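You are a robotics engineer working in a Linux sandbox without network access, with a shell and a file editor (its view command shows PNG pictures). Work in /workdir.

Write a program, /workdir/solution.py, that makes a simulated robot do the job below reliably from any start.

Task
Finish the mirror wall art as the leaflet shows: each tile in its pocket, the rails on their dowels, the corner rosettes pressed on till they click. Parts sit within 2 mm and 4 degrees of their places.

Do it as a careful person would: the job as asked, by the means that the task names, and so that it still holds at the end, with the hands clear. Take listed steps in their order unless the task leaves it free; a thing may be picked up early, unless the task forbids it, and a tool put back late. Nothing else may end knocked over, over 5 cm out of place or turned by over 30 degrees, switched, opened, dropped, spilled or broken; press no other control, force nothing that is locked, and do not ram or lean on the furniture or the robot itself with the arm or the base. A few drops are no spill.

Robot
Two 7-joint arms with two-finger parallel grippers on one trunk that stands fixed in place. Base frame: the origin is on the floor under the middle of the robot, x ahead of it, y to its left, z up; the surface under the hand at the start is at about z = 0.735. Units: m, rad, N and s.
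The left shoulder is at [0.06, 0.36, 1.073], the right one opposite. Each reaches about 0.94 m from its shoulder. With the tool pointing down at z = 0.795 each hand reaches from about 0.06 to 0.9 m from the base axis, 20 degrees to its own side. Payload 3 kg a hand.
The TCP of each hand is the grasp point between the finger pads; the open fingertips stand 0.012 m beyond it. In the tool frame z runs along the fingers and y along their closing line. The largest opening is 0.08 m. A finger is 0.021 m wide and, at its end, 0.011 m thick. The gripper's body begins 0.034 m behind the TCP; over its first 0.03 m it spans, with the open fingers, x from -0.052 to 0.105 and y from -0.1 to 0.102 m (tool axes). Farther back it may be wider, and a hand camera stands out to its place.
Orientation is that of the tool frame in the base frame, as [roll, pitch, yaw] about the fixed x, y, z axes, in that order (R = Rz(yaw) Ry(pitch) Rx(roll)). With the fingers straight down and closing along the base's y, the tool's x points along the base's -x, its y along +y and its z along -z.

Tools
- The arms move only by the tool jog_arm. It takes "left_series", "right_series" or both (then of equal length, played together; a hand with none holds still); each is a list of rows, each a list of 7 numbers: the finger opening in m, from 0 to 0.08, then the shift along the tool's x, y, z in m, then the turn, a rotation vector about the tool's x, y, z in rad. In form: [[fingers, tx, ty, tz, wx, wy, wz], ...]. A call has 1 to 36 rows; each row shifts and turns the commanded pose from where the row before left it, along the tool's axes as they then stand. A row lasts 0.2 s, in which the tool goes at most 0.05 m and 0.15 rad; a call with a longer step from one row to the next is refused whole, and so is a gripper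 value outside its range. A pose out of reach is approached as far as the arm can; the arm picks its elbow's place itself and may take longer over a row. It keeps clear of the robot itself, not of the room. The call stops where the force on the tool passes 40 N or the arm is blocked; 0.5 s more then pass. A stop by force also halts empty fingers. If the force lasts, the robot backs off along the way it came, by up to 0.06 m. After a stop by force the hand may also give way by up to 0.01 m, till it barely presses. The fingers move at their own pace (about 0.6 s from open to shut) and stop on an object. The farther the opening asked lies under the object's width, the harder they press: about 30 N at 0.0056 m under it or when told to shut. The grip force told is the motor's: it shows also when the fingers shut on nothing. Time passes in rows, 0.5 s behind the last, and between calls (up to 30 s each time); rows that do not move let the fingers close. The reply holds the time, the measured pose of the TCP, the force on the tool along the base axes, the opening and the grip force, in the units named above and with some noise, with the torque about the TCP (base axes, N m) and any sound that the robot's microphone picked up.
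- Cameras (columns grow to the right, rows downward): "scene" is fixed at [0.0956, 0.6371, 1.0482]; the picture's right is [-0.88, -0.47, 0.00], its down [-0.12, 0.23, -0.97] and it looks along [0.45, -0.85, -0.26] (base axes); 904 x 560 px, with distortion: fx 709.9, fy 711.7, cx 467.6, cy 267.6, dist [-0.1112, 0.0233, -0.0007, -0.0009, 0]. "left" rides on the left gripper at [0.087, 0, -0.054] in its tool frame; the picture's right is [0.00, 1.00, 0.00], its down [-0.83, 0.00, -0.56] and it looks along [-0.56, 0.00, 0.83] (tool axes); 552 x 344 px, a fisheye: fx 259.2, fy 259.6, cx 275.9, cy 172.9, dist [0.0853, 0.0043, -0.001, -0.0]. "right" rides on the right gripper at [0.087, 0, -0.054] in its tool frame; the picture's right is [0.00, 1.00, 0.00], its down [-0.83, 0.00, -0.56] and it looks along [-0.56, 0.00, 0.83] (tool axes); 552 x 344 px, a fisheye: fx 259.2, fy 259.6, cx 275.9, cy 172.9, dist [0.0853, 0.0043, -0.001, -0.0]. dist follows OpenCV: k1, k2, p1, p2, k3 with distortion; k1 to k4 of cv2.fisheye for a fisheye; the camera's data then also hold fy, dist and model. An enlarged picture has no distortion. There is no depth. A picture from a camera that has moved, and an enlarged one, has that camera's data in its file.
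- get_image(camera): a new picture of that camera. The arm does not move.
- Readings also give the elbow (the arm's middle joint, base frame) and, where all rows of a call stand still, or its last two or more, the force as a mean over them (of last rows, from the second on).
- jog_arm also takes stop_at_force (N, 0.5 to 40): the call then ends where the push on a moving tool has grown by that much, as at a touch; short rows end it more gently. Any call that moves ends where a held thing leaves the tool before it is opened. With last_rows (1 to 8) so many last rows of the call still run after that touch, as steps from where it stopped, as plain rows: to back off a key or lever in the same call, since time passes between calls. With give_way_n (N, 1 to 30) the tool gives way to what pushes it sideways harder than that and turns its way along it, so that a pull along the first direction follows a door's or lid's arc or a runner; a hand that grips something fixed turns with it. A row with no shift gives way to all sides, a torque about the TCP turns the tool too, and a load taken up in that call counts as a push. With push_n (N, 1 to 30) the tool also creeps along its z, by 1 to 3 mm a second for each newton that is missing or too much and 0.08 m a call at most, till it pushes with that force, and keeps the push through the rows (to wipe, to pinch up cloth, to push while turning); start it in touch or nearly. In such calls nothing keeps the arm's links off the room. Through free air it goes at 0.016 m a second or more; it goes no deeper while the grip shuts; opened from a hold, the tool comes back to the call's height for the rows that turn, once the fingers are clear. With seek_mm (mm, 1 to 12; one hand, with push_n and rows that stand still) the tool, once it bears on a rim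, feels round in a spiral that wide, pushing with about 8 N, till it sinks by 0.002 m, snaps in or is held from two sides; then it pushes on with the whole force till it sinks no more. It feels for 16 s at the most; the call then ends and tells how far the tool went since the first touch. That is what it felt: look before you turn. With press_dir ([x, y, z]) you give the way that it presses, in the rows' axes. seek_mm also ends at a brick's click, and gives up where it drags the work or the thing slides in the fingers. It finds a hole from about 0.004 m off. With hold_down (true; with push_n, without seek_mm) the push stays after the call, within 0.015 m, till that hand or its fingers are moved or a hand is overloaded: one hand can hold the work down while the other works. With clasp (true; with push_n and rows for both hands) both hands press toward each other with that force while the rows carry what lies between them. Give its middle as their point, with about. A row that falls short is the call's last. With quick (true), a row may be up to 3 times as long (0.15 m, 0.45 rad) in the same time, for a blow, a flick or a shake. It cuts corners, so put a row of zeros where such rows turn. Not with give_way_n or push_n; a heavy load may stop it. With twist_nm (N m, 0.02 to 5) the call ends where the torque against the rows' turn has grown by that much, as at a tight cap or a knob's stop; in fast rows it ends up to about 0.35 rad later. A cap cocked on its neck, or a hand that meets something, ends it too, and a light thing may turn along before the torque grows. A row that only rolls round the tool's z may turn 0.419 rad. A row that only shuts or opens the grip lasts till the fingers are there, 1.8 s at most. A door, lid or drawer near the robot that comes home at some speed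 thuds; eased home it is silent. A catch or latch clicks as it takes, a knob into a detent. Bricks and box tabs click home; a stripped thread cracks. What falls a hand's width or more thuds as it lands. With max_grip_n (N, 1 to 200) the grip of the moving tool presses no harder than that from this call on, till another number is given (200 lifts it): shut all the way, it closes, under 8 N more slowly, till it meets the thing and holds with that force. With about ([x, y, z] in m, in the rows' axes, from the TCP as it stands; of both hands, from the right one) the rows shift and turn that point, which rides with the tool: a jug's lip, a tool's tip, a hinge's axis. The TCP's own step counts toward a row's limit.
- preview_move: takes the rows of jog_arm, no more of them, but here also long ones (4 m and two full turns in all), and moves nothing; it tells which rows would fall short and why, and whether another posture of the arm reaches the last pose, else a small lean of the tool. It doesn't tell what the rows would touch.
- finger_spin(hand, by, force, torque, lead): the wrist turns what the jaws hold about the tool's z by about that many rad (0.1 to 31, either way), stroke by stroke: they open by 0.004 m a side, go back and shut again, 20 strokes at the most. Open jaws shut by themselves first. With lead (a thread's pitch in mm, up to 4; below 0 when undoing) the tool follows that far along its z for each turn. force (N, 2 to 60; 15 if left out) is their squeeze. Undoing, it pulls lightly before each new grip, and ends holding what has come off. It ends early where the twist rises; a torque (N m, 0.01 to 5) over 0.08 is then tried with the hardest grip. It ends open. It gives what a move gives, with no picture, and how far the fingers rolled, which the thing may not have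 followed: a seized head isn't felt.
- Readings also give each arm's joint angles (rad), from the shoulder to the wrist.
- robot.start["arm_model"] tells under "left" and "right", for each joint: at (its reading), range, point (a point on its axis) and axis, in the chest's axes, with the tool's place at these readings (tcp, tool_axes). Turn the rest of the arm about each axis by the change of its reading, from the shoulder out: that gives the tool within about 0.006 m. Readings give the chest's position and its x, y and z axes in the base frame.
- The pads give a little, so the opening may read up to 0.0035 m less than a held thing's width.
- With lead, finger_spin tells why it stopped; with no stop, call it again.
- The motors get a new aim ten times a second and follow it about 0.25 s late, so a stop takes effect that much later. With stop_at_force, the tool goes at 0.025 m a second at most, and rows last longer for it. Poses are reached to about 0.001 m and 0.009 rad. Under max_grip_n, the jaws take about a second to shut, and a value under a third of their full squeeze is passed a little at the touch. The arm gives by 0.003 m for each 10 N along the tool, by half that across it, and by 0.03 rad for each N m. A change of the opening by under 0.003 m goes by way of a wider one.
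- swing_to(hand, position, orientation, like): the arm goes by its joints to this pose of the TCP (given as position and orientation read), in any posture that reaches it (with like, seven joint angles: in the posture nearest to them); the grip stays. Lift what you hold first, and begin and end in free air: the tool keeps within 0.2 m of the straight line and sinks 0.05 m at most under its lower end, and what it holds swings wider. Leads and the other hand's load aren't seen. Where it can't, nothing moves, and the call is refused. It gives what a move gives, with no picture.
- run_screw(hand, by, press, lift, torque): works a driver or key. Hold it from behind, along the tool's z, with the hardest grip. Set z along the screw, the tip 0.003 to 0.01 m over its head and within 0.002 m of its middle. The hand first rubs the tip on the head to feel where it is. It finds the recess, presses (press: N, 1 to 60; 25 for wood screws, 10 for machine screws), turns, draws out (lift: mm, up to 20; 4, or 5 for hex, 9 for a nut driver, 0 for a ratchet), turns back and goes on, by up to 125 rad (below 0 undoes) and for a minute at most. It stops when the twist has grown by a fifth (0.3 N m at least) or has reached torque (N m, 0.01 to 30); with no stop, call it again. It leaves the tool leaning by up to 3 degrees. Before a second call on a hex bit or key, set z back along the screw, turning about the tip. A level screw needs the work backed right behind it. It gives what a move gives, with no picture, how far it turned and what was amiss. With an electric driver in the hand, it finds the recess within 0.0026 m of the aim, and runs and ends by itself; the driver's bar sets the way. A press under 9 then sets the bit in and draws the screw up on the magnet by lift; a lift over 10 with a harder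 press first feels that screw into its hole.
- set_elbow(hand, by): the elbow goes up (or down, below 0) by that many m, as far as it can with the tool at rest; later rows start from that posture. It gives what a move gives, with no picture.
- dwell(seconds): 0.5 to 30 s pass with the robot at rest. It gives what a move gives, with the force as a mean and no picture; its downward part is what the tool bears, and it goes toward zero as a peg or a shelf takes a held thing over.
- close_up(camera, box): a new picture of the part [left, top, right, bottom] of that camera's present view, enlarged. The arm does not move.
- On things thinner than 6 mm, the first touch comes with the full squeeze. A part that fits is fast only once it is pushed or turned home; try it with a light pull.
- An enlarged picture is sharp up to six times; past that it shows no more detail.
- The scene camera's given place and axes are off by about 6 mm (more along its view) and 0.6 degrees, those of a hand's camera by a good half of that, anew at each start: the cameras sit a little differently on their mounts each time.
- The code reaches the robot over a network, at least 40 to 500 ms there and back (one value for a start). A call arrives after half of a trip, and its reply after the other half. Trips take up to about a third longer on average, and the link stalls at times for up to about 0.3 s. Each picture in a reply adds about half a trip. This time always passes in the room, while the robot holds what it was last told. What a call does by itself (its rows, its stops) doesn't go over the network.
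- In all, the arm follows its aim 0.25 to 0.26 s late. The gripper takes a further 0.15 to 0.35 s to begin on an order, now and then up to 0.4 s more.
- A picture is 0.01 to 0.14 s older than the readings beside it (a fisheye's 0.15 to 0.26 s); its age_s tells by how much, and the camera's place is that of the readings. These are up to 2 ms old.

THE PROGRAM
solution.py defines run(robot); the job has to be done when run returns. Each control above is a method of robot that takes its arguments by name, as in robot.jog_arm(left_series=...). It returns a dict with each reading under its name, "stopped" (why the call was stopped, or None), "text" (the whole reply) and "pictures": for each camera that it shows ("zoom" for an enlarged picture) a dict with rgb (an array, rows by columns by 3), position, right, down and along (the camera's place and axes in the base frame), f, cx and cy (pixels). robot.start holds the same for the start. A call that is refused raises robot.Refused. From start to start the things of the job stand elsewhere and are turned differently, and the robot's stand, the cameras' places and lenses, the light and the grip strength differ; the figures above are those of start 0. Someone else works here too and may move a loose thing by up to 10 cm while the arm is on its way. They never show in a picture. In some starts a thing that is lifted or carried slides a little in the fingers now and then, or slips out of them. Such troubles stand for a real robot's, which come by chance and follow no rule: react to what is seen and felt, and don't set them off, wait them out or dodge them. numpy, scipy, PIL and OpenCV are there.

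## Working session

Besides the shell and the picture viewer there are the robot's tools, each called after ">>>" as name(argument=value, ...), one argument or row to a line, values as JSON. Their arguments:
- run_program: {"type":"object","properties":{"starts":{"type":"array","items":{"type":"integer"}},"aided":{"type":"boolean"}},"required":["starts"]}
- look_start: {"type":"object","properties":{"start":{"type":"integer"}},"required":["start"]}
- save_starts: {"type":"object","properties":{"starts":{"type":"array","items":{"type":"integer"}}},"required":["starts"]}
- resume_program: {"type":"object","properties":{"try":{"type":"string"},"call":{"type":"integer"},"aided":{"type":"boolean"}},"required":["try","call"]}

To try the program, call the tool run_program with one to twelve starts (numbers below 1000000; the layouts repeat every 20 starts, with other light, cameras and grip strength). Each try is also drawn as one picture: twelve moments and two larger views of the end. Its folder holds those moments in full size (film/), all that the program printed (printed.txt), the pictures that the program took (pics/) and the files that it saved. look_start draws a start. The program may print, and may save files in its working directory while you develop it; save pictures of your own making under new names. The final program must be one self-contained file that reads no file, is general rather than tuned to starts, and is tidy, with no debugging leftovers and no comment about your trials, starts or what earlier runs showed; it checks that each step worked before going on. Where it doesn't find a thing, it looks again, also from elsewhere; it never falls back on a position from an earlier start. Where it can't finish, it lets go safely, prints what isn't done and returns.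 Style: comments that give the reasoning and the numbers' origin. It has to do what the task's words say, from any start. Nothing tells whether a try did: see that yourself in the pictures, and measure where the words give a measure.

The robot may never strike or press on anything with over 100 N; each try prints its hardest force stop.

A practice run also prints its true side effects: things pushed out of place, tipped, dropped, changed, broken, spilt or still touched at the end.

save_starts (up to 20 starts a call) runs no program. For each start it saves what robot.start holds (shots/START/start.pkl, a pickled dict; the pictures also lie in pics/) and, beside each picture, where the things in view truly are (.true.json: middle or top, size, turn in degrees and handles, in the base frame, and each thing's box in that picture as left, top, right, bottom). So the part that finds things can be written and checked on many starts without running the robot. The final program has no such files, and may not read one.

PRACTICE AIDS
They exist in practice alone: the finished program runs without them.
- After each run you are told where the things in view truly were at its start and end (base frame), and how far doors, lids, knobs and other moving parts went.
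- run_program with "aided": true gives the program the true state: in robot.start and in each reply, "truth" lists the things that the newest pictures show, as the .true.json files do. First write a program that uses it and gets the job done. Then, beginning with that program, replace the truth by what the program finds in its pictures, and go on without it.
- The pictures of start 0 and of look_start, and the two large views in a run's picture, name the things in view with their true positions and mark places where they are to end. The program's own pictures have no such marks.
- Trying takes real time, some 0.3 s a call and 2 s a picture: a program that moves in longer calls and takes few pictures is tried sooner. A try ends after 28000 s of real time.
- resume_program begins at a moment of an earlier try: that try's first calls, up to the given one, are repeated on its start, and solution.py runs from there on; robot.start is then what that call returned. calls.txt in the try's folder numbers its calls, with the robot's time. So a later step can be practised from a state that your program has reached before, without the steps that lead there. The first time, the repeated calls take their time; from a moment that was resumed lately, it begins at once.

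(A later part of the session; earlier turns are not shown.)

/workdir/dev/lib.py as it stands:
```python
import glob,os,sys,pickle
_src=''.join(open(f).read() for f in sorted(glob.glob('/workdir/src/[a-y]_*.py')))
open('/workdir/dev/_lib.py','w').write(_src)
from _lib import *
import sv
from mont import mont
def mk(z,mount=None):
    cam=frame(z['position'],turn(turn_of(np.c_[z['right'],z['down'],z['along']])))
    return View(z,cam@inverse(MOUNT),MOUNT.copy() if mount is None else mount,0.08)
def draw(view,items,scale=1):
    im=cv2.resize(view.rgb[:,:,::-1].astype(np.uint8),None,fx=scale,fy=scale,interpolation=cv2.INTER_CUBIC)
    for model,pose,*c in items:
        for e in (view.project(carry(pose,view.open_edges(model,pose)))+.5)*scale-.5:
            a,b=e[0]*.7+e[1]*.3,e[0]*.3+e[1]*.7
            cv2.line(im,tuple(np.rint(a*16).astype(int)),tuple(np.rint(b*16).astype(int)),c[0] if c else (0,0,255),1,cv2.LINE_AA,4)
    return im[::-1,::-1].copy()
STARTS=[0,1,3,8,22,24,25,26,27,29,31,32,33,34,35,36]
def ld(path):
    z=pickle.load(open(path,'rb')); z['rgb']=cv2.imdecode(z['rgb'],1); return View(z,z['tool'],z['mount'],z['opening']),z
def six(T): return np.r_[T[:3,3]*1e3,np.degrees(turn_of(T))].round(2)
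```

```bash
cd /workdir; sed -n 272,280p src/e_arm.py; echo -----; sed -n 1,22p src/f_plan.py; echo ----; cat src/c_vision.py
```

```text
            radius = angle * np.polyval([*lens["dist"][3::-1], 1], angle ** 2)
            pixels = (lens["cx"], lens["cy"]) + lens["f"] * seen[:, :2] * (radius / out)[:, None]
            size = np.array(lens["rgb"].shape[1::-1]) - 1
            box = (*(pixels.min(0) - 2).clip(0, size - 20), *(pixels.max(0) + 2).clip(20, size))
        picture = self.robot.close_up(camera=self.side, box=[int(edge) for edge in box])["pictures"]["zoom"]
        # A picture's own axes are steadier than a reading's, but its place may sit 2 mm off from the readings.
        axes = turn(turn_of(np.column_stack([picture[key] for key in ("right", "down", "along")])))
        return View(picture, frame(self.position, axes @ MOUNT[:3, :3].T), self.mount, self.opening)
-----


# ---------------------------------------------------------------- planning

HOVER = 0.03                                       # the last look before a grasp is from this far above it
# Fingertips above a part's foot: as low as the panel's face and the rails allow when the part is seated.
TIPS = {"tile": 6.8 * MM, "rail": 13.6 * MM, "rosette": 24 * MM}
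SLIDING = 0.55                                     # friction of the parts on the table, felt while dragging one


def tips_down(yaw, bearing, lean):
    """A leaning tool whose shut fingers have the middle of their lowest edge at the origin."""
    tool = hand_pose((0, 0, 0), yaw, toward(bearing, lean))
    tips = carry(tool, np.vstack([pad.corners for pad in finger_solids(0)[:2]]))
    return shifted(tool, -tips[tips[:, 2] < tips[:, 2].min() + 0.1 * MM].mean(0))


@functools.lru_cache
def grips(shape, ferrying):
    """The tool's poses in a part's frame, each with a cost. The fingers close across the parallel sides.

    For reach the hand may lean, best with the camera's side raised. A part that is only moved on the
----

# ---------------------------------------------------------------- pictures

# A hand camera's place and axes (right, down, along) in the tool's frame, as the robot gives them.
MOUNT = frame((0.0868, 0, -0.054), np.array([[0, 1, 0], [-0.8269, 0, -0.5624], [-0.5624, 0, 0.8269]]).T)
MOUNT[:3, :3] = turn(turn_of(MOUNT))


@functools.lru_cache
def finger_solids(opening, margin=0.0):
    """The two fingers in the tool's frame: 21 mm wide and 11 mm thick at the end. Pictures show them thicker above it."""
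    pad, shank = [(12 * MM + margin, 11 * MM), (9 * MM, 15 * MM), (-4 * MM, 16.5 * MM)], [(-4 * MM, 18 * MM), (-34 * MM, 28 * MM)]
    return [Solid([(x * (10.5 * MM + margin), side * y, z) for x in (-1, 1) for z, thick in part
                   for y in (opening / 2 - margin, opening / 2 + thick + margin)])
            for part in (pad, shank) for side in (-1, 1)]


class View:
    """An enlarged picture (it has no distortion) with the pose of the tool that took it."""

    def __init__(self, picture, tool, mount, opening):
        self.rgb = np.asarray(picture["rgb"], np.float32)
        # The root evens out the contrast between the black tiles and the glare of the mirrors.
        self.tone = cv2.GaussianBlur(16 * np.sqrt(self.rgb + 4), (0, 0), 0.7)
        self.logs = np.log(cv2.GaussianBlur(self.rgb, (0, 0), 1.0) + 6)
        self.heeded = np.ones(self.rgb.shape[:2], np.float32)     # 0 where edges are not to count
        self.f = picture["f"]
        self.centre = np.array([picture["cx"], picture["cy"]]) - 0.5
        self.tool, self.mount, self.opening = tool, mount, opening

    @property
    def camera(self):
        return self.tool @ self.mount

    def pixels(self, seen):
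        """Pixels of points that are given in the camera's frame."""
        return self.centre + self.f * seen[..., :2] / np.maximum(seen[..., 2:], 0.01)

    def project(self, points):
        return self.pixels(carry(inverse(self.camera), points))

    def inside(self, pixels, border=0):
        return ((pixels >= border) & (pixels <= np.array(self.rgb.shape[1::-1]) - 1 - border)).all(-1)

    def on_level(self, pixels, z):
        """Where the rays through these pixels meet the height z."""
        rays = (np.asarray(pixels, float) - self.centre) / self.f
        rays = np.concatenate([rays, np.ones_like(rays[..., :1])], -1) @ self.camera[:3, :3].T
        return self.camera[:3, 3] + rays * (z - self.camera[2, 3]) / np.minimum(rays[..., 2:], -1e-3)

    def fingers(self):
        return [solid.at(self.tool) for solid in finger_solids(self.opening, 1.5 * MM)]

    def open_edges(self, model, pose, covers=()):
        """The model's edges that are in the picture and neither behind itself nor behind the covers."""
        middles = carry(pose, model.edges.mean(1))
        ends = self.project(carry(pose, model.edges))
        seen = self.inside(ends, 4).all(1) & (np.linalg.norm(ends[:, 1] - ends[:, 0], axis=1) > 1.5)
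        for solid in [solid.at(pose) for solid in model.solids] + list(covers):
            seen &= ~solid.hides(self.camera[:3, 3], middles)
        return model.edges[seen]

    def slopes(self, ends, reach):
        """How steeply the colour changes across short lines, every half pixel up to reach to either side."""
        along = ends[:, 1] - ends[:, 0]
        across = along[:, ::-1] * [-1, 1] / np.linalg.norm(along, axis=1)[:, None]
        offsets = np.arange(-2 * reach - 1, 2 * reach + 2) / 2
        spots = ends[:, None, 0] + along[:, None] * np.linspace(0.1, 0.9, 7)[:, None]
        spots = spots[:, :, None] + across[:, None, None] * offsets[:, None]
        tones = sample(self.tone, spots.reshape(-1, len(offsets), 2)).reshape(len(ends), 7, -1, 3).mean(1)
        return np.linalg.norm(tones[:, 2:] - tones[:, :-2], axis=2) * sample(self.heeded, spots[:, 3, 1:-1]), across


def sample(image, pixels, how=cv2.INTER_LINEAR):
    return cv2.remap(image, pixels.astype(np.float32), None, how, borderMode=cv2.BORDER_REPLICATE)


def strength(slope, faint):
    """Between 0 and 1, so that one glaring edge counts no more than one that is just clear."""
    return slope ** 2 / (slope ** 2 + faint ** 2)


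def fit_pose(view, model, pose, spread, span=(), covers=None):
    """Corrects a thing's pose till its edges lie on those in the picture.

    spread tells how far off the pose may be, as shifts and turns along the thing's own axes.
    A grid search as wide as span comes first, because the two lines of a bevel would trap a plain
    descent. Returns the pose and the match: the share of the edges that the picture confirms.
    """
    edges = view.open_edges(model, pose, view.fingers() if covers is None else covers)
    if len(edges) < 8:
        return pose, 0.0
    start, numbers = inverse(view.camera) @ pose, np.zeros(6)

    def measure(edges, reach):
        """The picture's edges near each piece: their weight, their offset, and how the piece moves."""
        ends, *moved = [view.pixels(carry(start @ nudge(numbers + step), edges))
                        for step in 1e-5 * np.eye(7, 6, -1)]
        slope, across = view.slopes(ends, reach)
        left, middle, right = slope[:, :-2], slope[:, 1:-1], slope[:, 2:]
        bend = np.minimum(left - 2 * middle + right, -1e-6)
        where = (np.arange(1, 4 * reach) - 2 * reach + np.clip((left - right) / (2 * bend), -0.5, 0.5)) / 2
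        # A weak ripple beside a strong edge is only that edge's fringe.
        fringe = np.sqrt(middle / (ndimage.maximum_filter1d(middle, 9, axis=1) + 1e-6))
        peaks = np.where((middle >= left) & (middle > right), strength(middle, model.faint) * fringe, 0)
        return peaks, where, np.einsum("kec,ec->ek", (np.array(moved) - ends).mean(2) / 1e-5, across)

    def nearest(peaks, where, expected, width):
        votes = peaks * np.exp(-0.5 * ((where - expected[:, None]) / width) ** 2)
        best = np.arange(len(votes)), votes.argmax(1)
        return where[best], votes[best]

    searched, few = np.flatnonzero(span), edges[::1 + len(edges) // 200]
    span = np.array(span, float)[searched]
    while len(searched):
        pixels = np.abs(measure(few, 1)[2][:, searched]) * span
        reach, typical = int(min(pixels.sum(1).max(), 150)) + 4, np.percentile(pixels, 80, axis=0) + 1e-6
        step = 1.2
        while np.prod(2 * np.ceil(typical / step) + 1) > 20000:
            step *= 1.2
        counts = np.ceil(typical / step).astype(int)
        grid = np.stack(np.meshgrid(*[np.linspace(-1, 1, 2 * n + 1) for n in counts]), -1).reshape(-1, len(span)) * span
        peaks, _, gain = measure(few, reach)
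        wide = ndimage.gaussian_filter1d(ndimage.maximum_filter1d(peaks, 2 * int(step) + 1, axis=1), step, axis=1)
        columns = np.rint(2 * gain[:, searched] @ grid.T).astype(int) + 2 * reach - 1
        scores = np.take_along_axis(wide, columns.clip(0, wide.shape[1] - 1), 1).mean(0)
        # Along edges whose ends are out of sight all places score alike; there the nearest wins.
        numbers[searched] += grid[(scores - 0.02 * np.linalg.norm(grid / span, axis=1)).argmax()]
        if step < 1.8:
            break
        span *= 2.0 / counts.clip(4)
    stiffness = np.maximum(spread, 1e-6) ** -2.0
    for widths in ((2.5, 2.0, 1.5), (1.2, 1.0, 1.0, 1.0)):
        peaks, where, gain = measure(edges, 8)
        change = np.zeros(6)
        for width in widths:
            offset, weight = nearest(peaks, where, gain @ change, width)
            change = np.linalg.solve(gain.T @ (gain * weight[:, None]) + np.diag(stiffness),
                                     gain.T @ (offset * weight) - numbers * stiffness)
        numbers += change
    return pose @ nudge(numbers), float(nearest(peaks, where, gain @ change, 1.2)[1].mean())


def sliding(shift, yaw, lift=0.0, tilt=0.0):
    """The six numbers of spread or span for a thing that stands upright."""
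    return np.array([shift, shift, lift, tilt, tilt, yaw])


def fit_aloft(view, shape, pose):
    """The pose and match of a part that may lie on top of something, and slantwise. Its size in the picture tells how high."""
    ray, swing = view.camera[:3, 3] - pose[:3, 3], (0.06 if shape.kind == "rail" else 0.3) * bool(shape.period)
    starts = [shifted(pose, ray / ray[2] * (TABLE + z * MM - pose[2, 3])) @ nudge((0, 0, 0, 0, pitch, 0))
              for z, pitch in itertools.product((3, 12, 21, 30, 39), (0, 0.08, -0.08, 0.16, -0.16))]
    return max((fit_pose(view, shape, start, sliding(4 * MM, swing, 4 * MM, 0.05), sliding(5 * MM, swing)) for start in starts),
               key=lambda fit: fit[1])


def calibrate(sightings, panel, known):
    """The camera's true mount and the panel's pose, from the panel's poses as single views have them.

    A known panel stays where it is. Also returns the error that is left, in pixels.
    """
    marks = PANEL.edges[::12, 0]

    def unpack(numbers):
        return MOUNT @ nudge(numbers[:6]), panel @ flat(*numbers[6:] * (not known), z=0)

    def errors(numbers):
        true_mount, true_panel = unpack(numbers)
        wrong = [numbers / np.repeat([4 * MM, 0.01, 1.0], 3)]      # how far off each may be
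        for view, pose in sightings:
            seen = view.project(carry(pose, marks))
            predicted = view.pixels(carry(inverse(view.tool @ true_mount) @ true_panel, marks))
            wrong.append((predicted - seen)[view.inside(seen)].ravel())
        return np.concatenate(wrong)

    result = least_squares(errors, np.zeros(9), x_scale=MM)
    return *unpack(result.x), float(np.sqrt(np.mean(result.fun[9:] ** 2)))


def search(view, shapes, spot, radius, yaw, swing, aloft):
    """Tries each shape at each place and turn near a spot; returns (match, shape, pose), the best first.

    The picture is laid flat at the height of the shapes' shoulder, where a part's outline is the same
    wherever it stands. Each cell of that map tells how strong an edge it holds in each of 12 directions.
    """
    floor = TABLE + aloft * 25 * MM                # between the panel's face and the tiles' tops
    cell, fine, level = (1 if radius < 0.1 else 2) * MM, 3, floor + 0.85 * shapes[0].height
    steps = int(radius / cell)
    half = steps + int((max(shape.radius for shape in shapes) + 2 * shapes[0].height) / cell)
    axis = (np.arange(fine * (2 * half + 1)) - fine * half - fine // 2) * cell / fine
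    x, y = np.meshgrid(spot[0] + axis, spot[1] + axis)
    pixels = view.project(np.stack([x, y, np.full_like(x, level)], -1))
    laid, eye = sample(view.tone, pixels, cv2.INTER_CUBIC), view.camera[:3, 3]
    pixel = np.linalg.norm(eye - [*spot[:2], level]) / view.f / (cell / fine)
    dx, dy = (cv2.Sobel(laid, cv2.CV_32F, *order, scale=max(pixel, 0.7) / 8) for order in ((1, 0), (0, 1)))
    cos2, sin2 = (cv2.GaussianBlur(part.sum(2), (0, 0), 1.2) for part in (dx * dx - dy * dy, 2 * dx * dy))
    sharp, angle = strength(np.hypot(cos2, sin2) ** 0.5, 3.0) * sample(view.heeded, pixels), np.arctan2(sin2, cos2) / 2
    maps = np.array([cv2.resize(sharp * np.exp(-16 * np.sin(angle - k * np.pi / 12) ** 2), (2 * half + 1,) * 2,
                                interpolation=cv2.INTER_AREA) for k in range(12)], np.float32)
    windows = np.lib.stride_tricks.sliding_window_view(maps, (2 * steps + 1,) * 2, axis=(1, 2))
    found = []
    for shape in shapes:
        reach = min(swing, shape.period / 2)
        yaws = yaw + np.linspace(-reach, reach, 1 + int(2 * reach * shape.radius / (2 * cell)))
        axes, lever = turn(yaws[:, None] * UP), np.array([*spot[:2], floor]) - eye
        hidden = np.any([solid.hides(-lever @ axes, shape.edges.mean(1)) for solid in shape.solids], 0)
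        ends = np.einsum("yij,epj->yepi", axes, shape.edges) + lever
        ends = ends[..., :2] * (level - eye[2]) / ends[..., 2:] - lever[:2]
        along = ends[:, :, 1] - ends[:, :, 0]
        directions = np.rint(np.arctan2(along[..., 0], -along[..., 1]) * 12 / np.pi).astype(int) % 12
        cells = (np.rint(ends.mean(2) / cell).astype(int) + half - steps).clip(0, 2 * (half - steps))
        scores = np.array([windows[directions[k, seen], cells[k, seen, 1], cells[k, seen, 0]].mean(0)
                           for k, seen in enumerate(~hidden)])
        k, row, column = np.unravel_index(scores.argmax(), scores.shape)
        found.append((scores.max(), shape, flat(*(spot[:2] + (np.array([column, row]) - steps) * cell), yaws[k], floor)))
    refined = []
    for _, shape, pose in sorted(found, key=lambda item: -item[0])[:5]:
        swing = 2.5 * MM / shape.radius if shape.period else 0
        pose, match = (fit_aloft(view, shape, pose) if aloft else
                       fit_pose(view, shape, pose, sliding(3 * MM, 2 * swing, 0.3 * MM), sliding(2 * MM, swing)))
        refined.append((match, shape, pose))
    return sorted(refined, key=lambda item: -item[0])
```

```bash
cd /workdir; cat src/d_survey.py; cat dev/trace.py dev/xrails.py dev/xtruth.py dev/ed.py
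```

```text
# ---------------------------------------------------------------- the table and what is on it

CELL = 1.5 * MM                                    # about one pixel of an overview
PLAN = np.stack(np.meshgrid(np.arange(0.1, 1.1, CELL), np.arange(-0.85, 0.55, CELL), [TABLE], indexing="ij"), -1)[:, :, 0]
LEAFLET = (0.42, 0.125, 0.29, 0.22)                # width, set-back and height of the top, depth of the foot
GOOD = 0.53                                        # a part's own shape matches by 0.6 to 0.95, foreign things by under 0.5
TALLEST = 40 * MM                                  # nothing loose on the table is higher than a rosette


def blue_level(views):
    """The ratio of blue to red that parts the blue table from the warm room, for this camera and light."""
    blue = np.concatenate([(view.logs[..., 2] - view.logs[..., 0]).ravel() for view in views]).clip(-0.35, 0.5)
    level = 0.0
    for _ in range(10):
        level = (blue[blue > level].mean() + blue[blue <= level].mean()) / 2
    return level


def bare_table(view, level, within=True):
    """Which pixels show the bare table. Black and silver are nearly neutral, so they are
    told by their difference from the table around them."""
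    logs = view.logs
    bare = within & (logs[..., 2] - logs[..., 0] > level) & (view.rgb.min(2) < 240)       # glare has no colour
    for _ in range(2):
        weight = bare.astype(np.float32)
        around = cv2.blur(logs * weight[..., None], (61, 61)) / (cv2.blur(weight, (61, 61))[..., None] + 1e-6)
        off = logs - around
        bare &= (off[..., 2] - off[..., 0] > -0.09) & (np.abs(off.mean(2)) < 0.4)
    return bare


def silhouette(view, points):
    """The pixels that the hull of these points covers."""
    mask = np.zeros(view.rgb.shape[:2], np.uint8)
    pixels = view.project(points).clip(-1e4, 1e4)
    return cv2.fillConvexPoly(mask, cv2.convexHull(np.rint(pixels).astype(np.int32)), 1) > 0


def in_sight(view):
    """The pixels that the fingers leave free."""
    return ~np.any([silhouette(view, solid.corners) for solid in view.fingers()], 0)


def leave_out(view, panel, seats, things):
    """Keeps the panel, its parts and these things from being taken for a part that lies among them."""
    model = Model(np.vstack([PANEL.edges] + [carry(seat.pose, seat.shape.edges) for seat in seats]), panel_with(seats).solids)
    width = int(3 * MM * view.f / np.linalg.norm(view.camera[:3, 3] - panel[:3, 3])) + 1
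    cv2.polylines(view.heeded, np.rint(view.project(carry(panel, view.open_edges(model, panel)))).astype(np.int32), False, 0, width)
    for solid in [thing.solid for thing in things] + view.fingers():
        view.heeded[ndimage.binary_dilation(silhouette(view, solid.corners), iterations=width)] = 0


def lay_flat(view, mask):
    """A mask of pixels as a mask on the plan of the table."""
    return cv2.remap(mask.astype(np.uint8), view.project(PLAN).astype(np.float32), None, cv2.INTER_NEAREST) > 0


class Room:
    """The table's edges, the wall at its right end and the leaflets, from a set of overviews."""

    def __init__(self, views):
        self.level = blue_level(views)
        seen = np.any([lay_flat(view, in_sight(view)) for view in views], 0)
        bare = np.any([lay_flat(view, in_sight(view) & bare_table(view, self.level)) for view in views], 0)
        labels, _ = ndimage.label(cv2.morphologyEx(bare.astype(np.uint8), cv2.MORPH_OPEN, np.ones((3, 3))))
        sizes = np.bincount(labels[labels > 0])
        table = labels == sizes.argmax()
        # Parts hide the table's edges in places, so the outermost rows and columns count.
        self.front = np.percentile(PLAN[table.argmax(0)[table.any(0)], 0, 0], 30) - CELL / 2
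        self.end = np.percentile(PLAN[0, table.argmax(1)[table.any(1)], 1], 25) - CELL / 2
        self.top = (PLAN[..., 0] > self.front) & (PLAN[..., 1] > self.end)
        self.bare, self.seen = bare & self.top, seen
        self.wall = block((-1, 2), (-2, self.end - 2 * MM), (0, 2))       # the table stands 2 mm off it
        self.slab = block((-1, 2), (-2, 2), (0, TABLE))
        # Where a thing may be stood: on the table, 25 mm from its edges and from all that is out of sight.
        table = cv2.morphologyEx(table.astype(np.uint8), cv2.MORPH_CLOSE, np.ones((61, 61)))
        self.inland = cv2.erode(table, np.ones((33, 33))) > 0
        self.leaflets = []

    def panel_guess(self):
        """Where a covered patch of the panel's size has bare table all round it."""
        covered = cv2.resize(np.where(self.seen & self.top, 1.0 - 2 * self.bare, 0).astype(np.float32), None,
                             fx=0.5, fy=0.5, interpolation=cv2.INTER_AREA)
        axis = np.arange(-70, 71) * 2 * CELL
        spots = np.stack(np.meshgrid(axis, axis, [TABLE], indexing="ij"), -1)[:, :, 0]
        best = -np.inf, None
        for yaw in np.radians(np.arange(-180, 0, 3)):
            out = (np.abs(carry(inverse(flat(0, 0, yaw)), spots)[..., :2]) - np.array(BASE[:2]) * MM).max(-1)
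            inner, rim = out < 0, (out > 3 * MM) & (out < 18 * MM)
            scores = cv2.filter2D(covered, -1, (inner / inner.sum() - rim / rim.sum()).astype(np.float32),
                                  borderType=cv2.BORDER_CONSTANT)
            row, column = np.unravel_index(scores.argmax(), scores.shape)
            if scores.max() > best[0]:
                best = scores.max(), flat(*PLAN[2 * row, 2 * column, :2] + CELL / 2, yaw)
        return best[1]

    def find_leaflets(self, panel):
        """A leaflet's lower edge is a long straight line with bare table before it and none behind it."""
        depth = int(0.06 / CELL)
        covered = ~self.bare & self.seen & ~near_panel(panel, PLAN, 0.03)
        behind = ndimage.minimum_filter1d(covered | ~self.seen, depth, axis=0, origin=-(depth // 2))
        points = PLAN[1:][behind[1:] & covered[1:] & self.bare[:-1]]
        self.leaflets, (width, back, height, foot) = [], LEAFLET
        while len(points):
            votes = []
            for yaw in np.radians(np.arange(-25, 25, 0.25)):
                offsets = np.sort(points @ heading(yaw))
                counts = np.searchsorted(offsets, offsets + 3 * CELL) - np.arange(len(offsets))
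                votes.append((counts.max(), yaw, offsets[counts.argmax()] + 1.5 * CELL))
            count, yaw, offset = max(votes)
            if count * CELL < 0.08:
                break
            edge = flat(*(offset * heading(yaw))[:2], yaw)
            local = carry(inverse(edge), points)
            on_line = np.flatnonzero(np.abs(local[:, 0]) < 3 * CELL)
            on_line = on_line[local[on_line, 1].argsort()]
            run = max(np.split(on_line, np.flatnonzero(np.diff(local[on_line, 1]) > 0.05) + 1), key=len)
            ends = local[run[[0, -1]], 1]
            points = np.delete(points, run, 0)
            if len(run) * CELL < 0.08:
                continue
            # What is missing of its width lies at the end that is out of sight, or else at either.
            hidden = np.array([not self.has(self.seen, carry(edge, (0, end + side * 0.02, 0)))
                               for end, side in zip(ends, (-1, 1))])
            missing = max(0.0, width - (ends[1] - ends[0]))
            ends += np.array([-1, 1]) * (missing * hidden if hidden.any() else min(missing, 0.04))
            corners = [(x, y, z) for y in ends for x, z in ((-2 * MM, 0), (back, height), (foot, height), (foot, 0))]
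            self.leaflets.append(Solid(carry(edge, corners)))

    @staticmethod
    def has(mask, points):
        """Looks points up in a mask on the plan."""
        cells = np.rint((np.asarray(points)[..., :2] - PLAN[0, 0, :2]) / CELL).astype(int)
        cells = cells.clip(0, np.array(mask.shape) - 1)
        return mask[cells[..., 0], cells[..., 1]]


def near_panel(panel, points, margin):
    return (np.abs(carry(inverse(panel), points)[..., :2]) < np.array(BASE[:2]) * MM + margin).all(-1)


class Thing:
    """Something loose. Its shape is a guess until a close look has settled it; None is no part of ours."""

    def __init__(self, guesses, solid=None):
        self.guesses, self.settled, self.looks, self.moves, self.doubt = guesses, False, 0, 0, 0.0
        self.match, self.shape, self.pose = guesses[0] if guesses else (0.0, None, None)
        self.solid = solid or self.shape.hull.at(self.pose)

    @property
    def spot(self):
        return self.solid.corners.mean(0)

    @property
    def is_rail(self):
        return self.shape is not None and self.shape.kind == "rail"

    @property
    def sort(self):
        """The shape that it has when it stands upright."""
        return self.shape and self.shape.upright

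    @property
    def fallen(self):
        return self.shape is not self.sort

    @property
    def aloft(self):
        """Whether it lies on something else than the table."""
        return self.pose[2, 3] > TABLE + 3 * MM

    def stands_at(self, pose):
        self.pose, self.solid, self.doubt = pose, self.shape.hull.at(pose), 0.0

    def moved_to(self, pose, doubt):
        """It is sure to be there within the doubt, maybe another way up, but needs a new look."""
        poses = {shape: pose @ self.shape.fall @ inverse(shape.fall) for shape in [self.sort, *self.sort.fallen]}
        self.shape, pose = max(poses.items(), key=lambda item: item[1][2, 2])
        self.stands_at(pose)
        self.settled, self.looks, self.doubt, self.match = False, 0, doubt, 1.0
        self.guesses, self.moves = [(1.0, self.shape, pose)], self.moves + 1


def colour_odds(view, shape, pose):
    """What the colour takes off a match. The mirror tops may show anything, so it counts only mildly."""
    logs, corners = view.logs, carry(pose, shape.corners)
    inner = silhouette(view, corners)
    around = silhouette(view, corners.mean(0) + 1.8 * (corners - corners.mean(0))) & ~inner
    if inner.sum() < 20 or around.sum() < 20 or np.median(view.rgb[inner, 1]) > 220:      # glare has no colour
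        return 0.0
    off = logs[inner] - np.median(logs[around], 0)
    gold = np.clip((-np.percentile(off[:, 2] - off[:, 0], 10) - 0.45) / 0.2, 0, 1)
    dark = np.clip((-np.percentile(off.mean(1), 35) - 0.1) / 0.4, 0, 1)
    return {"gold": 0.15 * (1 - gold), "black": 0.15 * gold + 0.08 * (1 - dark),
            "silver": 0.15 * gold + 0.08 * dark}[shape.colour]


def identify(view, shapes, spot, radius, yaw=0.0, swing=np.pi, aloft=False):
    """The likeliest shapes and poses of the thing near a spot, as (match, shape, pose)."""
    found = []
    for _, group in itertools.groupby(shapes, lambda shape: (shape.kind, shape.upright is shape)):
        for match, shape, pose in search(view, list(group), spot, radius, yaw, swing, aloft):
            # A short rail's edges fit a long rail as well, but a long one's fit a short rail only by two thirds.
            # So, too, the farther a part is turned over, the plainer it looks and the more things it fits.
            odds = 0.1 * (shape.upright.name == "long rail") - 0.1 * (1 - shape.fall[2, 2])
            found.append((match + odds - colour_odds(view, shape, pose), shape, pose))
    return sorted(found, key=lambda item: -item[0])


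def find_things(views, room, model, panel, shapes):
    """Explains every patch of the overviews that is not bare table, the best seen first."""
    patches = []
    for view in views:
        spots = view.on_level(np.indices(view.rgb.shape[1::-1]).T, TABLE)
        free = in_sight(view) & (spots[..., 0] > room.front + 2 * MM) & (spots[..., 1] > room.end + 2 * MM)
        for solid in room.leaflets + [solid.at(panel) for solid in model.solids]:
            free &= ~ndimage.binary_dilation(silhouette(view, solid.corners), iterations=3)
        mask = ndimage.binary_fill_holes(free & ~bare_table(view, room.level, free))
        mask = cv2.morphologyEx(mask.astype(np.uint8), cv2.MORPH_OPEN, np.ones((5, 5)))
        labels, count = ndimage.label(mask)
        cut = ndimage.binary_dilation(~in_sight(view), iterations=3, border_value=1)
        for label in range(1, count + 1):
            patch = labels == label
            slant = apart(spots[patch].mean(0), view.camera[:3, 3])
            patches.append((slant + (patch & cut).any(), view, patch, ~room.has(room.bare, spots)))
    things = []
    for _, view, patch, covered in sorted(patches, key=lambda item: item[0]):
        pixel = ((view.camera[2, 3] - TABLE) / view.f / MM) ** 2           # its area on the table, in square mm
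        for _ in range(4):
            for thing in things:
                if view.inside(view.project(thing.spot), -150):
                    outline = silhouette(view, thing.solid.corners)
                    patch = patch & (cv2.dilate(outline.astype(np.uint8), np.ones((9, 9))) == 0)
            labels, count = ndimage.label(cv2.morphologyEx(patch.astype(np.uint8), cv2.MORPH_OPEN, np.ones((7, 7))))
            if not count:
                break
            largest = labels == np.bincount(labels[labels > 0]).argmax()
            if largest.sum() * pixel < 250:        # under half the least tile
                break
            thing = explain(view, largest, shapes)
            if thing.match > GOOD or (largest & covered).sum() * pixel > 100:
                things.append(thing)
            else:                                  # the halo of a glare: other views show the bare table there
                patch = patch & ~largest
    return things


def explain(view, patch, shapes):
    """The thing that makes a patch of pixels, or the best part of it."""
    points = view.on_level(np.argwhere(patch)[:, ::-1], TABLE + 10 * MM)
    middle, (_, axes) = points.mean(0), np.linalg.eigh(np.cov(points[:, :2].T))
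    width, length = np.ptp(points[:, :2] @ axes, axis=0)
    rails = [shape for shape in shapes if shape.kind == "rail"]
    if length > 0.12 and rails:
        extra = max(0.0, width - 0.03)             # two rails may have run together
        guesses = identify(view, rails, middle, 12 * MM + extra / 2, np.arctan2(*axes[::-1, 1]), 0.06 + extra / length)
    else:
        radius = min(10 * MM + max(0.0, length - 0.07) / 2, 0.04)
        guesses = identify(view, [shape for shape in shapes if shape.kind != "rail"], middle, radius)

    def overlap(shape, pose):
        outline = silhouette(view, carry(pose, shape.corners))
        return (outline & patch).sum() / (outline | patch).sum()

    # The other kit's parts match some edges of ours, but not their whole outline.
    guesses = sorted([(match - 0.5 * max(0.0, 0.75 - overlap(shape, pose)), shape, pose)
                      for match, shape, pose in guesses], key=lambda item: -item[0])
    return Thing(guesses, None if guesses and guesses[0][0] > GOOD else column(points, TABLE, TABLE + TALLEST))


# ======== development tracing (not part of the final program)
import pickle,time
_T=[0.0]; _N=[0]; _C=[0]
def _f(x):
    if isinstance(x,np.ndarray): return (np.r_[x[:3,3]*1e3,np.degrees(yaw_of(x))].round(1).tolist() if x.shape==(4,4) else x.round(3).tolist())
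    if isinstance(x,(float,np.floating)): return round(float(x),3)
    if isinstance(x,Thing): return f"<{x.shape and x.shape.name} {x.match:.2f} {x.spot[:2].round(3).tolist()}>"
    if isinstance(x,Seat): return f"seat{SEATS.index(x)}"
    if isinstance(x,Shape): return x.name
    if isinstance(x,Arm): return x.side
    if isinstance(x,View): return f"v{x.n}"
    if isinstance(x,Model): return 'panel'
    if isinstance(x,(list,tuple)): return [_f(y) for y in x[:7]]
    if isinstance(x,Solid): return 's'
    return x
def log(*a):
    with open('log.txt','a') as f: print(f"{_T[0]:.0f}s c{_C[0]}",*[_f(x) for x in a],file=f)
def six(T): return np.r_[T[:3,3]*1e3,np.degrees(turn_of(T))].round(1).tolist()
_look=Arm.look
def look(self,points=None):
    v=_look(self,points); _N[0]+=1; v.n=_N[0]; _C[0]+=1
    pickle.dump(dict(rgb=cv2.imencode('.png',v.rgb.astype(np.uint8))[1],f=v.f,cx=v.centre[0]+.5,cy=v.centre[1]+.5,tool=v.tool,mount=v.mount,opening=v.opening,held=self.held if self.load else None,panel=_J[0].panel,filled=[SEATS.index(s) for s in _J[0].filled]),open(f'v{v.n}.pkl','wb'))
    return v
Arm.look=look
_read=Arm.read
def read(self,reply):
    _read(self,reply); _T[0]=reply['time']; self.reply=reply
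    if reply.get('truth'): _TR[0]=reply['truth']
    if reply is not self.robot.start: _C[0]+=1
    if reply.get('stopped') and 'changed by as much' not in reply['stopped']: log('   STOP',reply['stopped'][:150],self.pose,self.opening)
    with open('joints.txt','a') as f: print(_C[0],round(_T[0]),self.side,_f(self.pose),reply[self.side+'_joint angles'],reply[self.side+'_elbow'],file=f)
    if reply.get('heard'): log('   heard',reply['heard'])
_TR=[None]
Arm.read=read
_cf=Arm.can_follow
def can_follow(self,goals):
    rob=self.robot; got=[]
    class P:
        Refused=rob.Refused
        def preview_move(s,**k):
            try: r=rob.preview_move(**k)
            except Exception as e: got.append(str(e)); raise
            got.append(r['text']); return r
    self.robot=P()
    try: r=_cf(self,goals)
    finally: self.robot=rob
    _C[0]+=1
    if not r: log('   cannot follow',self.side,goals[-1],got[0][:260].replace('\n',' '))
    return r
Arm.can_follow=can_follow
_lower=Arm.lower
def lower(self,depth,force,step=MM):
    z=self.position[2]; r=_lower(self,depth,force,step); log('    lower',round(depth*1e3,1),force,'->',r,round((z-self.position[2])*1e3,1),self.reply[self.side+'_ft_force']); return r
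Arm.lower=lower
_fit=fit_pose; _Q=[0]
def fit_pose(view,model,pose,*a,**k):
    p,m=_fit(view,model,pose,*a,**k)
    if not _Q[0]: log('    fit',view,model,m,six(inverse(pose)@p))
    return p,m
_search=search
def search(*a,**k):
    _Q[0]+=1
    try: return _search(*a,**k)
    finally: _Q[0]-=1
_J=[None]
def _wrap(name,before=True,after=None):
    old=getattr(Job,name)
    def new(self,*a,**k):
        _J[0]=self
        if before: log(name,*a)
        try: r=old(self,*a,**k)
        except Trouble as t:
            if name in('mount_next','survey','free_hands'): log('TROUBLE',str(t))
            raise
        if after: after(self,r,*a)
        return r
    setattr(Job,name,new)
def _dump(j,r):
    log(' room',j.room.front,j.room.end,len(j.room.leaflets),j.panel,' '.join(_f(t) for t in j.things if t.match>0.4),len(j.things))
    pickle.dump(dict(panel=j.panel,end=j.room.end,inland=np.packbits(j.room.inland),leaflets=[l.corners for l in j.room.leaflets],things=[([(m,s.name,p) for m,s,p in t.guesses],t.solid.corners) for t in j.things]),open(f'survey{j.surveys}.pkl','wb'))
_wrap('survey',after=_dump); _wrap('mount_next',False); _wrap('free_hands',False)
_wrap('inspect',False,lambda j,r,t:log(' inspect',f'v{_N[0]}',t,t.settled,t.pose if t.pose is not None else '',[(round(float(m),2),s.name) for m,s,_ in t.guesses[1:2]]))
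_wrap('calibrate',False,lambda j,r,a:log(' mount',a,six(inverse(MOUNT)@a.mount)))
_wrap('take',after=lambda j,r,arm,*a:log('  held',six(arm.held)[:3],'lean',np.linalg.norm(yaw_and_lean(arm.pose)[1]),arm.opening,arm.reply[arm.side+'_grip_force']))
_wrap('push_home',False,lambda j,r,a,seat,goal:log('  push',r,six(inverse(goal)@a.pose@a.held)))
_wrap('check',False,lambda j,r,*a:log('  check',j.filled[-1:],r))
for _n in ('insert','set_down','drag'): _wrap(_n)

def _state(j):
    def arm(a): return dict(mount=None if a.mount is MOUNT else a.mount,reply={k:v for k,v in a.reply.items() if k!='pictures'},grip=a.grip)
    r=j.room
    return dict(start={k:v for k,v in j.arms[0].robot.start.items()},panel=j.panel,filled=[SEATS.index(s) for s in j.filled],surveys=j.surveys,working=j.working.side,
        left=arm(j.arms[1]),right=arm(j.arms[0]),room={k:(np.packbits(v) if getattr(v,'dtype',0)==bool else v) for k,v in r.__dict__.items() if k not in('wall','slab','leaflets')},
        leaflets=[l.corners for l in r.leaflets],wall=r.wall.corners,
        things=[([(m,s.name,p) for m,s,p in t.guesses],t.solid.corners,t.settled,t.looks,t.match,t.shape and t.shape.name,t.pose) for t in j.things],c=_C[0],n=_N[0])
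_mn=Job.mount_next
def _mount_next(self):
    s=_state(self)
    if not os.path.exists('start.pkl'): pickle.dump(s['start'],open('start.pkl','wb'))
    del s['start']; pickle.dump(s,open(f'state{_C[0]}.pkl','wb')); log('state',len(self.filled))
    return _mn(self)
import os
Job.mount_next=_mount_next
_sw=Arm.swing
def swing(self,stage,posture):
    q=self.joints; _sw(self,stage,posture); log('   swing',np.round(q,1).tolist(),'->',np.round(self.joints,1).tolist(),'off',np.abs(self.joints-posture).max())
Arm.swing=swing
_re=Arm.raise_elbow
def raise_elbow(self):
    q=self.joints; _re(self); log('   RAISE ELBOW',np.round(q,1).tolist(),'->',np.round(self.joints,1).tolist())
Arm.raise_elbow=raise_elbow
_fo=Job.follow
_lw=Job.leeway; _LW=[1]
def leeway(self,arm,way,postures=None):
    r=_lw(self,arm,way,postures); _LW[0]=np.max(r); return r
Job.leeway=leeway
def follow(self,arm,goal,rest=2):
    _fo(self,arm,goal,rest)
    if _LW[0]<0.003: log('   follow leeway',_LW[0],arm.joints.round(1),'miss',np.linalg.norm(arm.position-goal[:3,3])*1e3)
Job.follow=follow

_park=Job.park
def park(self,arm): log('  park',arm); _park(self,arm)
Job.park=park
SEATS[:]=[s for s in SEATS if s.step>=5]
_drag=Job.drag
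def drag(self,arm,thing,tool,opening,shift):
    def truth():
        r=arm.robot.get_image(camera='scene'); c=[t for t in r.get('truth',[]) if thing.shape.kind in t['name']]
        if not c: return None
        t=min(c,key=lambda t:apart(t['centre'],thing.spot)); return t['centre'],t['yaw'],t['tilt']
    log('lean',np.linalg.norm(yaw_and_lean(tool)[1]),self.margin(hand_solids(tool,opening),self.obstacles(thing))*1e3,truth()); _drag(self,arm,thing,tool,opening,shift); log('  dragged',truth())
Job.drag=drag
_drag=Job.drag
def drag(self,arm,thing,tool,opening,shift):
    def truth():
        r=arm.robot.get_image(camera='scene'); c=[t for t in r.get('truth',[]) if thing.shape.kind in t['name']]
        if not c: return None
        t=min(c,key=lambda t:apart(t['centre'],thing.spot)); return t['centre'],t['yaw'],t['tilt']
    log('lean',np.linalg.norm(yaw_and_lean(tool)[1]),self.margin(hand_solids(tool,opening),self.obstacles(thing))*1e3,truth()); _drag(self,arm,thing,tool,opening,shift); log('  dragged',truth())
Job.drag=drag
def rep(path,*pairs):
    path='/workdir/src/'+path; s=open(path).read()
    for a,b in zip(pairs[::2],pairs[1::2]):
        assert s.count(a)==1,(s.count(a),a)
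        s=s.replace(a,b)
    open(path,'w').write(s)
def cut(path,a,b,new):
    "replace from the start of a up to the start of b (b None: to the end)"
    path='/workdir/src/'+path; s=open(path).read()
    assert s.count(a)==1,(s.count(a),a)
    i=s.index(a); k=len(s) if b is None else s.index(b,i+1)
    open(path,'w').write(s[:i]+new+s[k:])
```

```bash
cd /workdir; cp -r src src_ctx8a; cat dev/p4.py dev/p5.py dev/xexp.py | head -150; cat dev/kin2.py | head -120
```

```text
from lib import *
st=pickle.load(open('../runs/044_start9/start.pkl','rb'))
class R: start=st
j=Job(R); 
for a in j.arms: print(a.side,a.yaws,a.shoulder,a.linkage.lows.round(1),a.linkage.highs.round(1))
far=[block((-1,2),(-2,2),(0,TABLE))]+j.pillars
for x,z,fw in itertools.product((0.36,0.44,0.52),(0.9,),(0.2,0.5,0.785)):
    out=[]
    for a in j.arms:
        for lean in (-fw,np.pi/2-fw):
            tool=hand_pose((x,0.02-a.mirror*0.045,z),a.mirror*np.pi/2,toward(0,lean))
            stage=a.stage(tool); P=a.postures(stage); lw=a.linkage.play(P,a.along([stage,tool]),far)
            out.append((round(a.strain(tool),2),round(lw[0],3),round(lw.max(),3),round(min(s.box[0][2] for s in hand_solids(tool,0.04))-TABLE,3)))
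    print(x,z,fw,out)
g=hand_pose((0.4,-0.045,0.9),np.pi/2,toward(0,-0.5)); t=hand_pose((0.4,0.045,0.9),-np.pi/2,toward(0,np.pi/2-0.5))
print(clearance(hand_solids(g,0.05),hand_solids(t,0.05),0.1))
v,z=ld('../runs/044_start9/v24.pkl'); cv2.imwrite('o.png',cv2.resize(v.rgb[::-1,::-1,::-1].astype(np.uint8),None,fx=1.5,fy=1.5)); print(v.camera[:3,3],v.f)
from lib import *
import re,time
R=[s for s in SHAPES if s.kind!='tile']
def test(d,n,shapes):
    v,z=ld(f'../runs/{d}/v{n}.pkl'); P=z['panel']; seats=[SEATS[i] for i in z['filled']] if not d.startswith('044') else []
    sv_=sorted(glob.glob(f'../runs/{d}/survey*.pkl'),key=os.path.getmtime); S=[pickle.load(open(f,'rb')) for f in sv_ if os.path.getmtime(f)>os.path.getmtime(f'../runs/{d}/v{n}.pkl')-1][:1] or [pickle.load(open(sv_[-1],'rb'))]
    class T: pass
    things=[]
    for g,c in S[0]['things']:
        if g and g[0][0]>0.65: t=T(); t.solid=Solid(c); things.append(t)
    leave_out(v,P,seats,things)
    for s in shapes:
        t=time.time(); g=identify(v,[s]+s.fallen,P[:3,3],0.2,aloft=True)
        print(d,n,len(seats),[(round(float(m),2),x.name,six(p)[[0,1,2,5]].round().tolist()) for m,x,p in g[:2]],round(time.time()-t,1))
    return v,g
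if __name__=='__main__':
    v,g=test('044_start9',24,R[::-1]); a=draw(v,[g[0][1:]],1.5); 
    v,g=test('035_start64',88,R[::-1]); b=draw(v,[g[0][1:]],1.5)
    test('035_start69',81,R)
    h=(v.heeded[::-1,::-1,None]*v.rgb[::-1,::-1,::-1]).astype(np.uint8)
    cv2.imwrite('o.png',np.hstack([cv2.resize(x,(640,640)) for x in (a,b,h)]))
# dev: roll experiments
SEATS[:]=[s for s in SEATS if s.step==5]
def _truth(arm,thing):
    r=arm.robot.get_image(camera='scene'); c=[t for t in r.get('truth',[]) if 'rail' in t['name']]
    t=min(c,key=lambda t:apart(t['centre'],thing.spot)); return t['centre'],t['yaw'],t['tilt']
def _see(j,thing):
    while not thing.settled: j.inspect(thing)
def _topple(j,arm,thing,angle=-1.0):
    grip=j.picks(arm,thing,thing.pose,True)[0]; j.take(arm,thing,*grip[1:])
    top=shifted(arm.pose,UP*0.085); arm.move(top); axis=thing.pose[:3,0]*np.sign(thing.pose[0,0])
    tilted=frame(top[:3,3]*[0,0,1]+[0.42,-0.47,0],turn(axis*angle)@top[:3,:3]); arm.move(tilted)
    arm.load=None; arm.fingers(0.07); arm.move(shifted(top,UP*0.03))
    t=_truth(arm,thing); thing.moved_to(flat(*t[0][:2],np.radians(t[1])),0.011); _see(j,thing); log('X toppled',thing,t)
def _roll(j,arm,thing,d,lean,pre):
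    shape,pose=thing.shape,thing.pose
    side=[s for s in (1,-1) if s*shape.fall[1,2]+shape.fall[2,2]<-0.5][0]
    way,pivot=yaw_of(pose)+side*np.pi/2,(side*shape.corners[shape.corners[:,2]<MM,1]).max()
    yaw=way if np.sin(way)>0 else way+np.pi
    tool=shifted(tips_down(yaw,way,lean),carry(pose,(0,side*(pivot-d*MM),shape.height)))
    arm.grip=0; j.travel(arm,shifted(tool,UP*0.01)); arm.settle(shifted(tool,UP*0.01)); arm.lower(0.015,2)
    log('X roll',d,lean,pre,'touch',(arm.position-tool[:3,3])@heading(way)*1e3)
    force,stroke,step=pre; start=arm.pose
    arm.jog(arm.rows([start]*2+[shifted(start,heading(way)*stroke*MM)],step*MM),push_n=force,press_dir=[float(v) for v in -arm.pose[2,:3]])
    w=arm.position-tool[:3,3]; log('X   at',w@heading(way)*1e3,w[2]*1e3,arm.reply[arm.side+'_ft_force'],_truth(arm,thing))
    arm.move(shifted(arm.pose,UP*0.03+heading(way)*0.005),step=0.005)
    thing.moved_to(shifted(pose,heading(way)*0.012),0.012); _see(j,thing); log('X result',thing,_truth(arm,thing))
def work(self):
    arm=self.arms[0]
    while len(self.filled)<2:
        try: self.free_hands(); self.survey(); self.mount_next()
        except Trouble: pass
    trials=[(d,0.08,(f,d+17,st)) for f,st in ((5,2),(3,1),(5,1),(7,3)) for d in (8,10,12)]
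    for _ in range(45):
        try:
            if not trials: break
            thing=next(self.candidates([s for s in SEATS if s not in self.filled]))
            if not self.picks(arm,thing,thing.pose,True): self.pull(thing,self.drags,0.0)
            elif thing.shape is thing.sort: _topple(self,arm,thing)
            elif abs(thing.pose[1,3]+0.48)>0.03:
                grip=self.picks(arm,thing,thing.pose,True)[0]; self.take(arm,thing,*grip[1:]); self.set_down(arm,flat(0.42,-0.48,yaw_of(thing.pose)))
            else: _roll(self,arm,thing,*trials.pop(0))
        except Exception as e:
            log('X',repr(e)[:100]); self.free_hands(); self.survey()
Job.work=work
"offline kinematic run of the job on the surveyed layouts"
from st2 import *
from fake import truth
import _lib as L,time,io
NAMES={x.name:x for x in SHAPES}
def parts(a,q,poses,obst):
    K=a.linkage; qs=[]
    for p in poses: q=K.step(K.step(q,p),p); qs.append(q[0])
    qs=np.array(qs); tools,points,axes=K.place(qs)
    balls=np.array([points[:,3]+side*axes[:,3] for side in (-0.055,0.055)]+[points[:,5]-back*K.forward*axes[:,4]+side*axes[:,5] for back,side in ((0,0),(0,0.075),(0.1,0.06),(0.24,0))])
    G=np.array([o.heights(balls).max(-1) for o in obst])-0.065
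    m=np.linalg.norm(K.errors(tools,np.array(poses))*np.repeat([1,.2],3),axis=1)
    return G.min(),m.max(),(m*(np.array(poses)[:,2,3]<CRUISE+.01)).max(),tuple(int(i) for i in np.unravel_index(G.argmin(),G.shape)[:2]),qs
class Bot:
    class Refused(Exception): pass
    def __init__(s,n):
        s.start=pickle.load(open(rundir(n)+'/start.pkl','rb')); s.out=[]; s.worst=1; s.hand=1; s.swings=0; s.raises=0; s.seq=''
    def reply(s):
        r=dict(stopped=None)
        for a in (s.j.left,s.j.right):
            p=s.pose[a.side]; r.update({a.side+'_position':p[:3,3],a.side+'_orientation':Rotation.from_matrix(p[:3,:3]).as_euler('xyz'),a.side+'_grip_width':a.load.shape.width if a.load else a.grip,a.side+'_joint angles':s.q[a.side][0]})
        return r
    def jog_arm(s,**k):
        side='left' if 'left_series' in k else 'right'; a=getattr(s.j,side); poses=[s.pose[side]]
        for row in k[side+'_series']: poses.append(poses[-1]@nudge(np.array(row[1:])))
        gap,miss,low,who,qs=parts(a,s.q[side],poses,s.j.obstacles(a.load)); s.q[side]=qs[-1:]; lw=gap
        s.pose[side]=poses[-1]
        body=HAND+([a.load.shape.hull.at(a.held)] if a.load else [])
        h=min(clearance([b.at(p) for b in body],s.j.fixtures(),.02) for p in poses)
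        if gap<0 or low>.002 or miss>.012 or h<0.003: s.out.append(f'  !! {side} gap {gap:.3f}@{who} miss {miss:.3f} low {low:.3f} hand {h:.3f} from {poses[0][:3,3].round(2)} to {poses[-1][:3,3].round(2)} q {s.q[side][0].round(1)} load {a.load and a.load.shape.name}')
        s.worst=min(s.worst,lw); return s.reply()
    def swing_to(s,hand,position,orientation,like):
        s.q[hand]=np.array([like]); s.pose[hand]=frame(position,Rotation.from_euler('xyz',orientation).as_matrix()); s.swings+=1; return s.reply()
    def set_elbow(s,hand,by):
        a=getattr(s.j,hand); q=s.q[hand]; p=s.pose[hand]; s.raises+=1
        for _ in range(30):
            c=np.vstack([q+d*np.array([-1,0,1,0,1,0,0]) for d in (0,.08,-.08)]); c=a.linkage.step(a.linkage.step(c,p),p); q=c[[a.linkage.place(c)[1][:,3,2].argmax()]]
        s.q[hand]=q; s.out.append('  raise elbow'); return s.reply()
    def preview_move(s,**k):
        if len(list(k.values())[0])>36: s.out.append('  preview too long'); raise s.Refused()
        return {}
def build(n):
    s=state(n); b=Bot(n); j=b.j=KJob(b); j.bot=b; j.right,j.left=j.arms
    j.panel=s['panel']; j.room=r=Room.__new__(Room); j.working=j.right
    for k,v in s['room'].items(): setattr(r,k,np.unpackbits(v)[:PLAN.shape[0]*PLAN.shape[1]].reshape(PLAN.shape[:2])>0 if getattr(v,'dtype',0)==np.uint8 else v)
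    r.wall=Solid(s['wall']); r.slab=block((-1,2),(-2,2),(0,TABLE)); r.leaflets=[Solid(c) for c in s['leaflets']]
    tr=[t for t in truth(n)]; done=set()
    for g,c,settled,looks,m,name,pose in pickle.load(open(f'things{n}.pkl','rb')):
        t=Thing([(a,NAMES[b_],p) for a,b_,p in g],Solid(c)); t.match,t.shape,t.pose=m,NAMES.get(name),pose
        near=min(tr,key=lambda x:apart(x['centre'],t.spot))
        if not(settled and name):
            if apart(near['centre'],t.spot)<0.011 and 'panel' not in near['name']:
                sh=min(SHAPES,key=lambda x:abs(np.ptp(x.corners[:,0])-near['size'][0])+abs(x.width-near['size'][1])+(x.kind=='tile' and x.colour not in near['name']))
                t=Thing([(0.8,sh,flat(*near['centre'][:2],np.radians(near['yaw'])))])
            elif name=='rosette' and m>0.55: pass
            else: t.shape=None; t.guesses=[]; t.settled=True
        j.things.append(t)
    for a in (j.left,j.right): a.read(s[a.side]['reply']); a.mount=MOUNT.copy()
    b.q={a.side:a.joints[None] for a in (j.left,j.right)}; b.pose={a.side:a.pose for a in (j.left,j.right)}
    return j
def _look(self,points=None): self.robot.looks=getattr(self.robot,'looks',0)+1; return 1
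Arm.look=_look
L.fit_pose=lambda v,m,p,*a:(p,1)
L.calibrate=lambda s,p,k:(MOUNT.copy(),p,0)
class KJob(Job):
    def survey(s): pass
    def inspect(s,t):
        v=s.look_at(t.pose,(0.14 if t.is_rail else 0.06)+t.doubt/2,0); t.settled=True; t.doubt=0
        if v is None: s.bot.out.append(f'  !! no vantage {t.shape.name} {t.spot.round(2)}')
    def take(s,arm,t,grip,opening):
        arm.grip=opening; s.travel(arm,shifted(t.pose@grip,UP*HOVER)); arm.move(t.pose@grip,step=.005); arm.load,arm.held=t,inverse(grip)
        s.note=f"{t.shape.name} {t.spot[:2].round(2)} lean {np.linalg.norm(yaw_and_lean(arm.pose)[1]):.2f} open {(opening-t.shape.width)*1e3:.0f}"
    def insert(s,a,seat,goal):
        s.travel(a,shifted(goal@inverse(a.held),UP*(CRUISE-.01-goal[2,3]))); a.move(goal@inverse(a.held),step=.005); s.open_seat=seat; s.bot.seq+=a.side[0].upper()
        if 'lean 0.50' in s.note or 'open 4' in s.note: s.bot.out.append(f'  {a.side} {s.note} -> seat{SEATS.index(seat)}')
    def let_go(s,a): a.load=None; a.move(shifted(a.pose,UP*HOVER),step=.015)
    def turn_to(s,arm):
        if arm is not s.working: s.bot.seq+='|'
        Job.turn_to(s,arm)
    def track_panel(s,*a): pass
    def sits(s,*a): return True
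    def set_down(s,arm,goal):
        s.travel(arm,goal@inverse(arm.held)); arm.load.moved_to(goal,0); arm.load=None; arm.move(shifted(arm.pose,UP*HOVER)); s.bot.out.append(f'  FERRY {arm.side} {s.note} -> {goal[:2,3].round(2)}')
    def drag(s,arm,t,tool,opening,shift):
        arm.grip=opening; s.travel(arm,tool); arm.move(shifted(tool,shift),step=.005); arm.move(shifted(arm.pose,UP*.02))
        real=shift if opening or not t.is_rail else shift*min(1,0.012/abs(shift@t.pose[:3,1]))
        s.bot.out.append(f"  DRAG {arm.side} {t.shape.name} {t.spot[:2].round(3)} wall {(t.spot[1]-s.room.end+.002)*1e3:.0f} {'hook' if opening else 'press'} lean {np.linalg.norm(yaw_and_lean(tool)[1])*np.sign(tool[2,0]+1e-6):.2f} shift {(shift[:2]*1e3).round()}")
        t.moved_to(shifted(t.pose,real),0)
def one(n):
    j=build(n); t=time.process_time(); slow=0
    try:
        for a in j.arms:
            j.bot.looks=0; j.calibrate(a); j.bot.seq+=str(j.bot.looks)
        for k in range(40):
            if len(j.filled)==len(SEATS): break
            t0=time.process_time(); j.mount_next(); slow=max(slow,time.process_time()-t0)
        j.park(j.working)
    except Trouble as e: j.bot.out.append(f'  TROUBLE {e}')
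    return '\n'.join([f'L{n} filled {len(j.filled)} worst {j.bot.worst:.3f} swings {j.bot.swings} {j.bot.seq} cpu {time.process_time()-t:.0f} slowest {slow:.0f}']+(j.bot.out if len(j.bot.out)<11 else j.bot.out[:6]+['  ...%d'%len(j.bot.out)]+j.bot.out[-4:]))
if __name__=='__main__':
    from multiprocessing import Pool
    for r in Pool(2).imap(one,[int(a) for a in sys.argv[1:]] or range(20)): print(r,flush=True)
```

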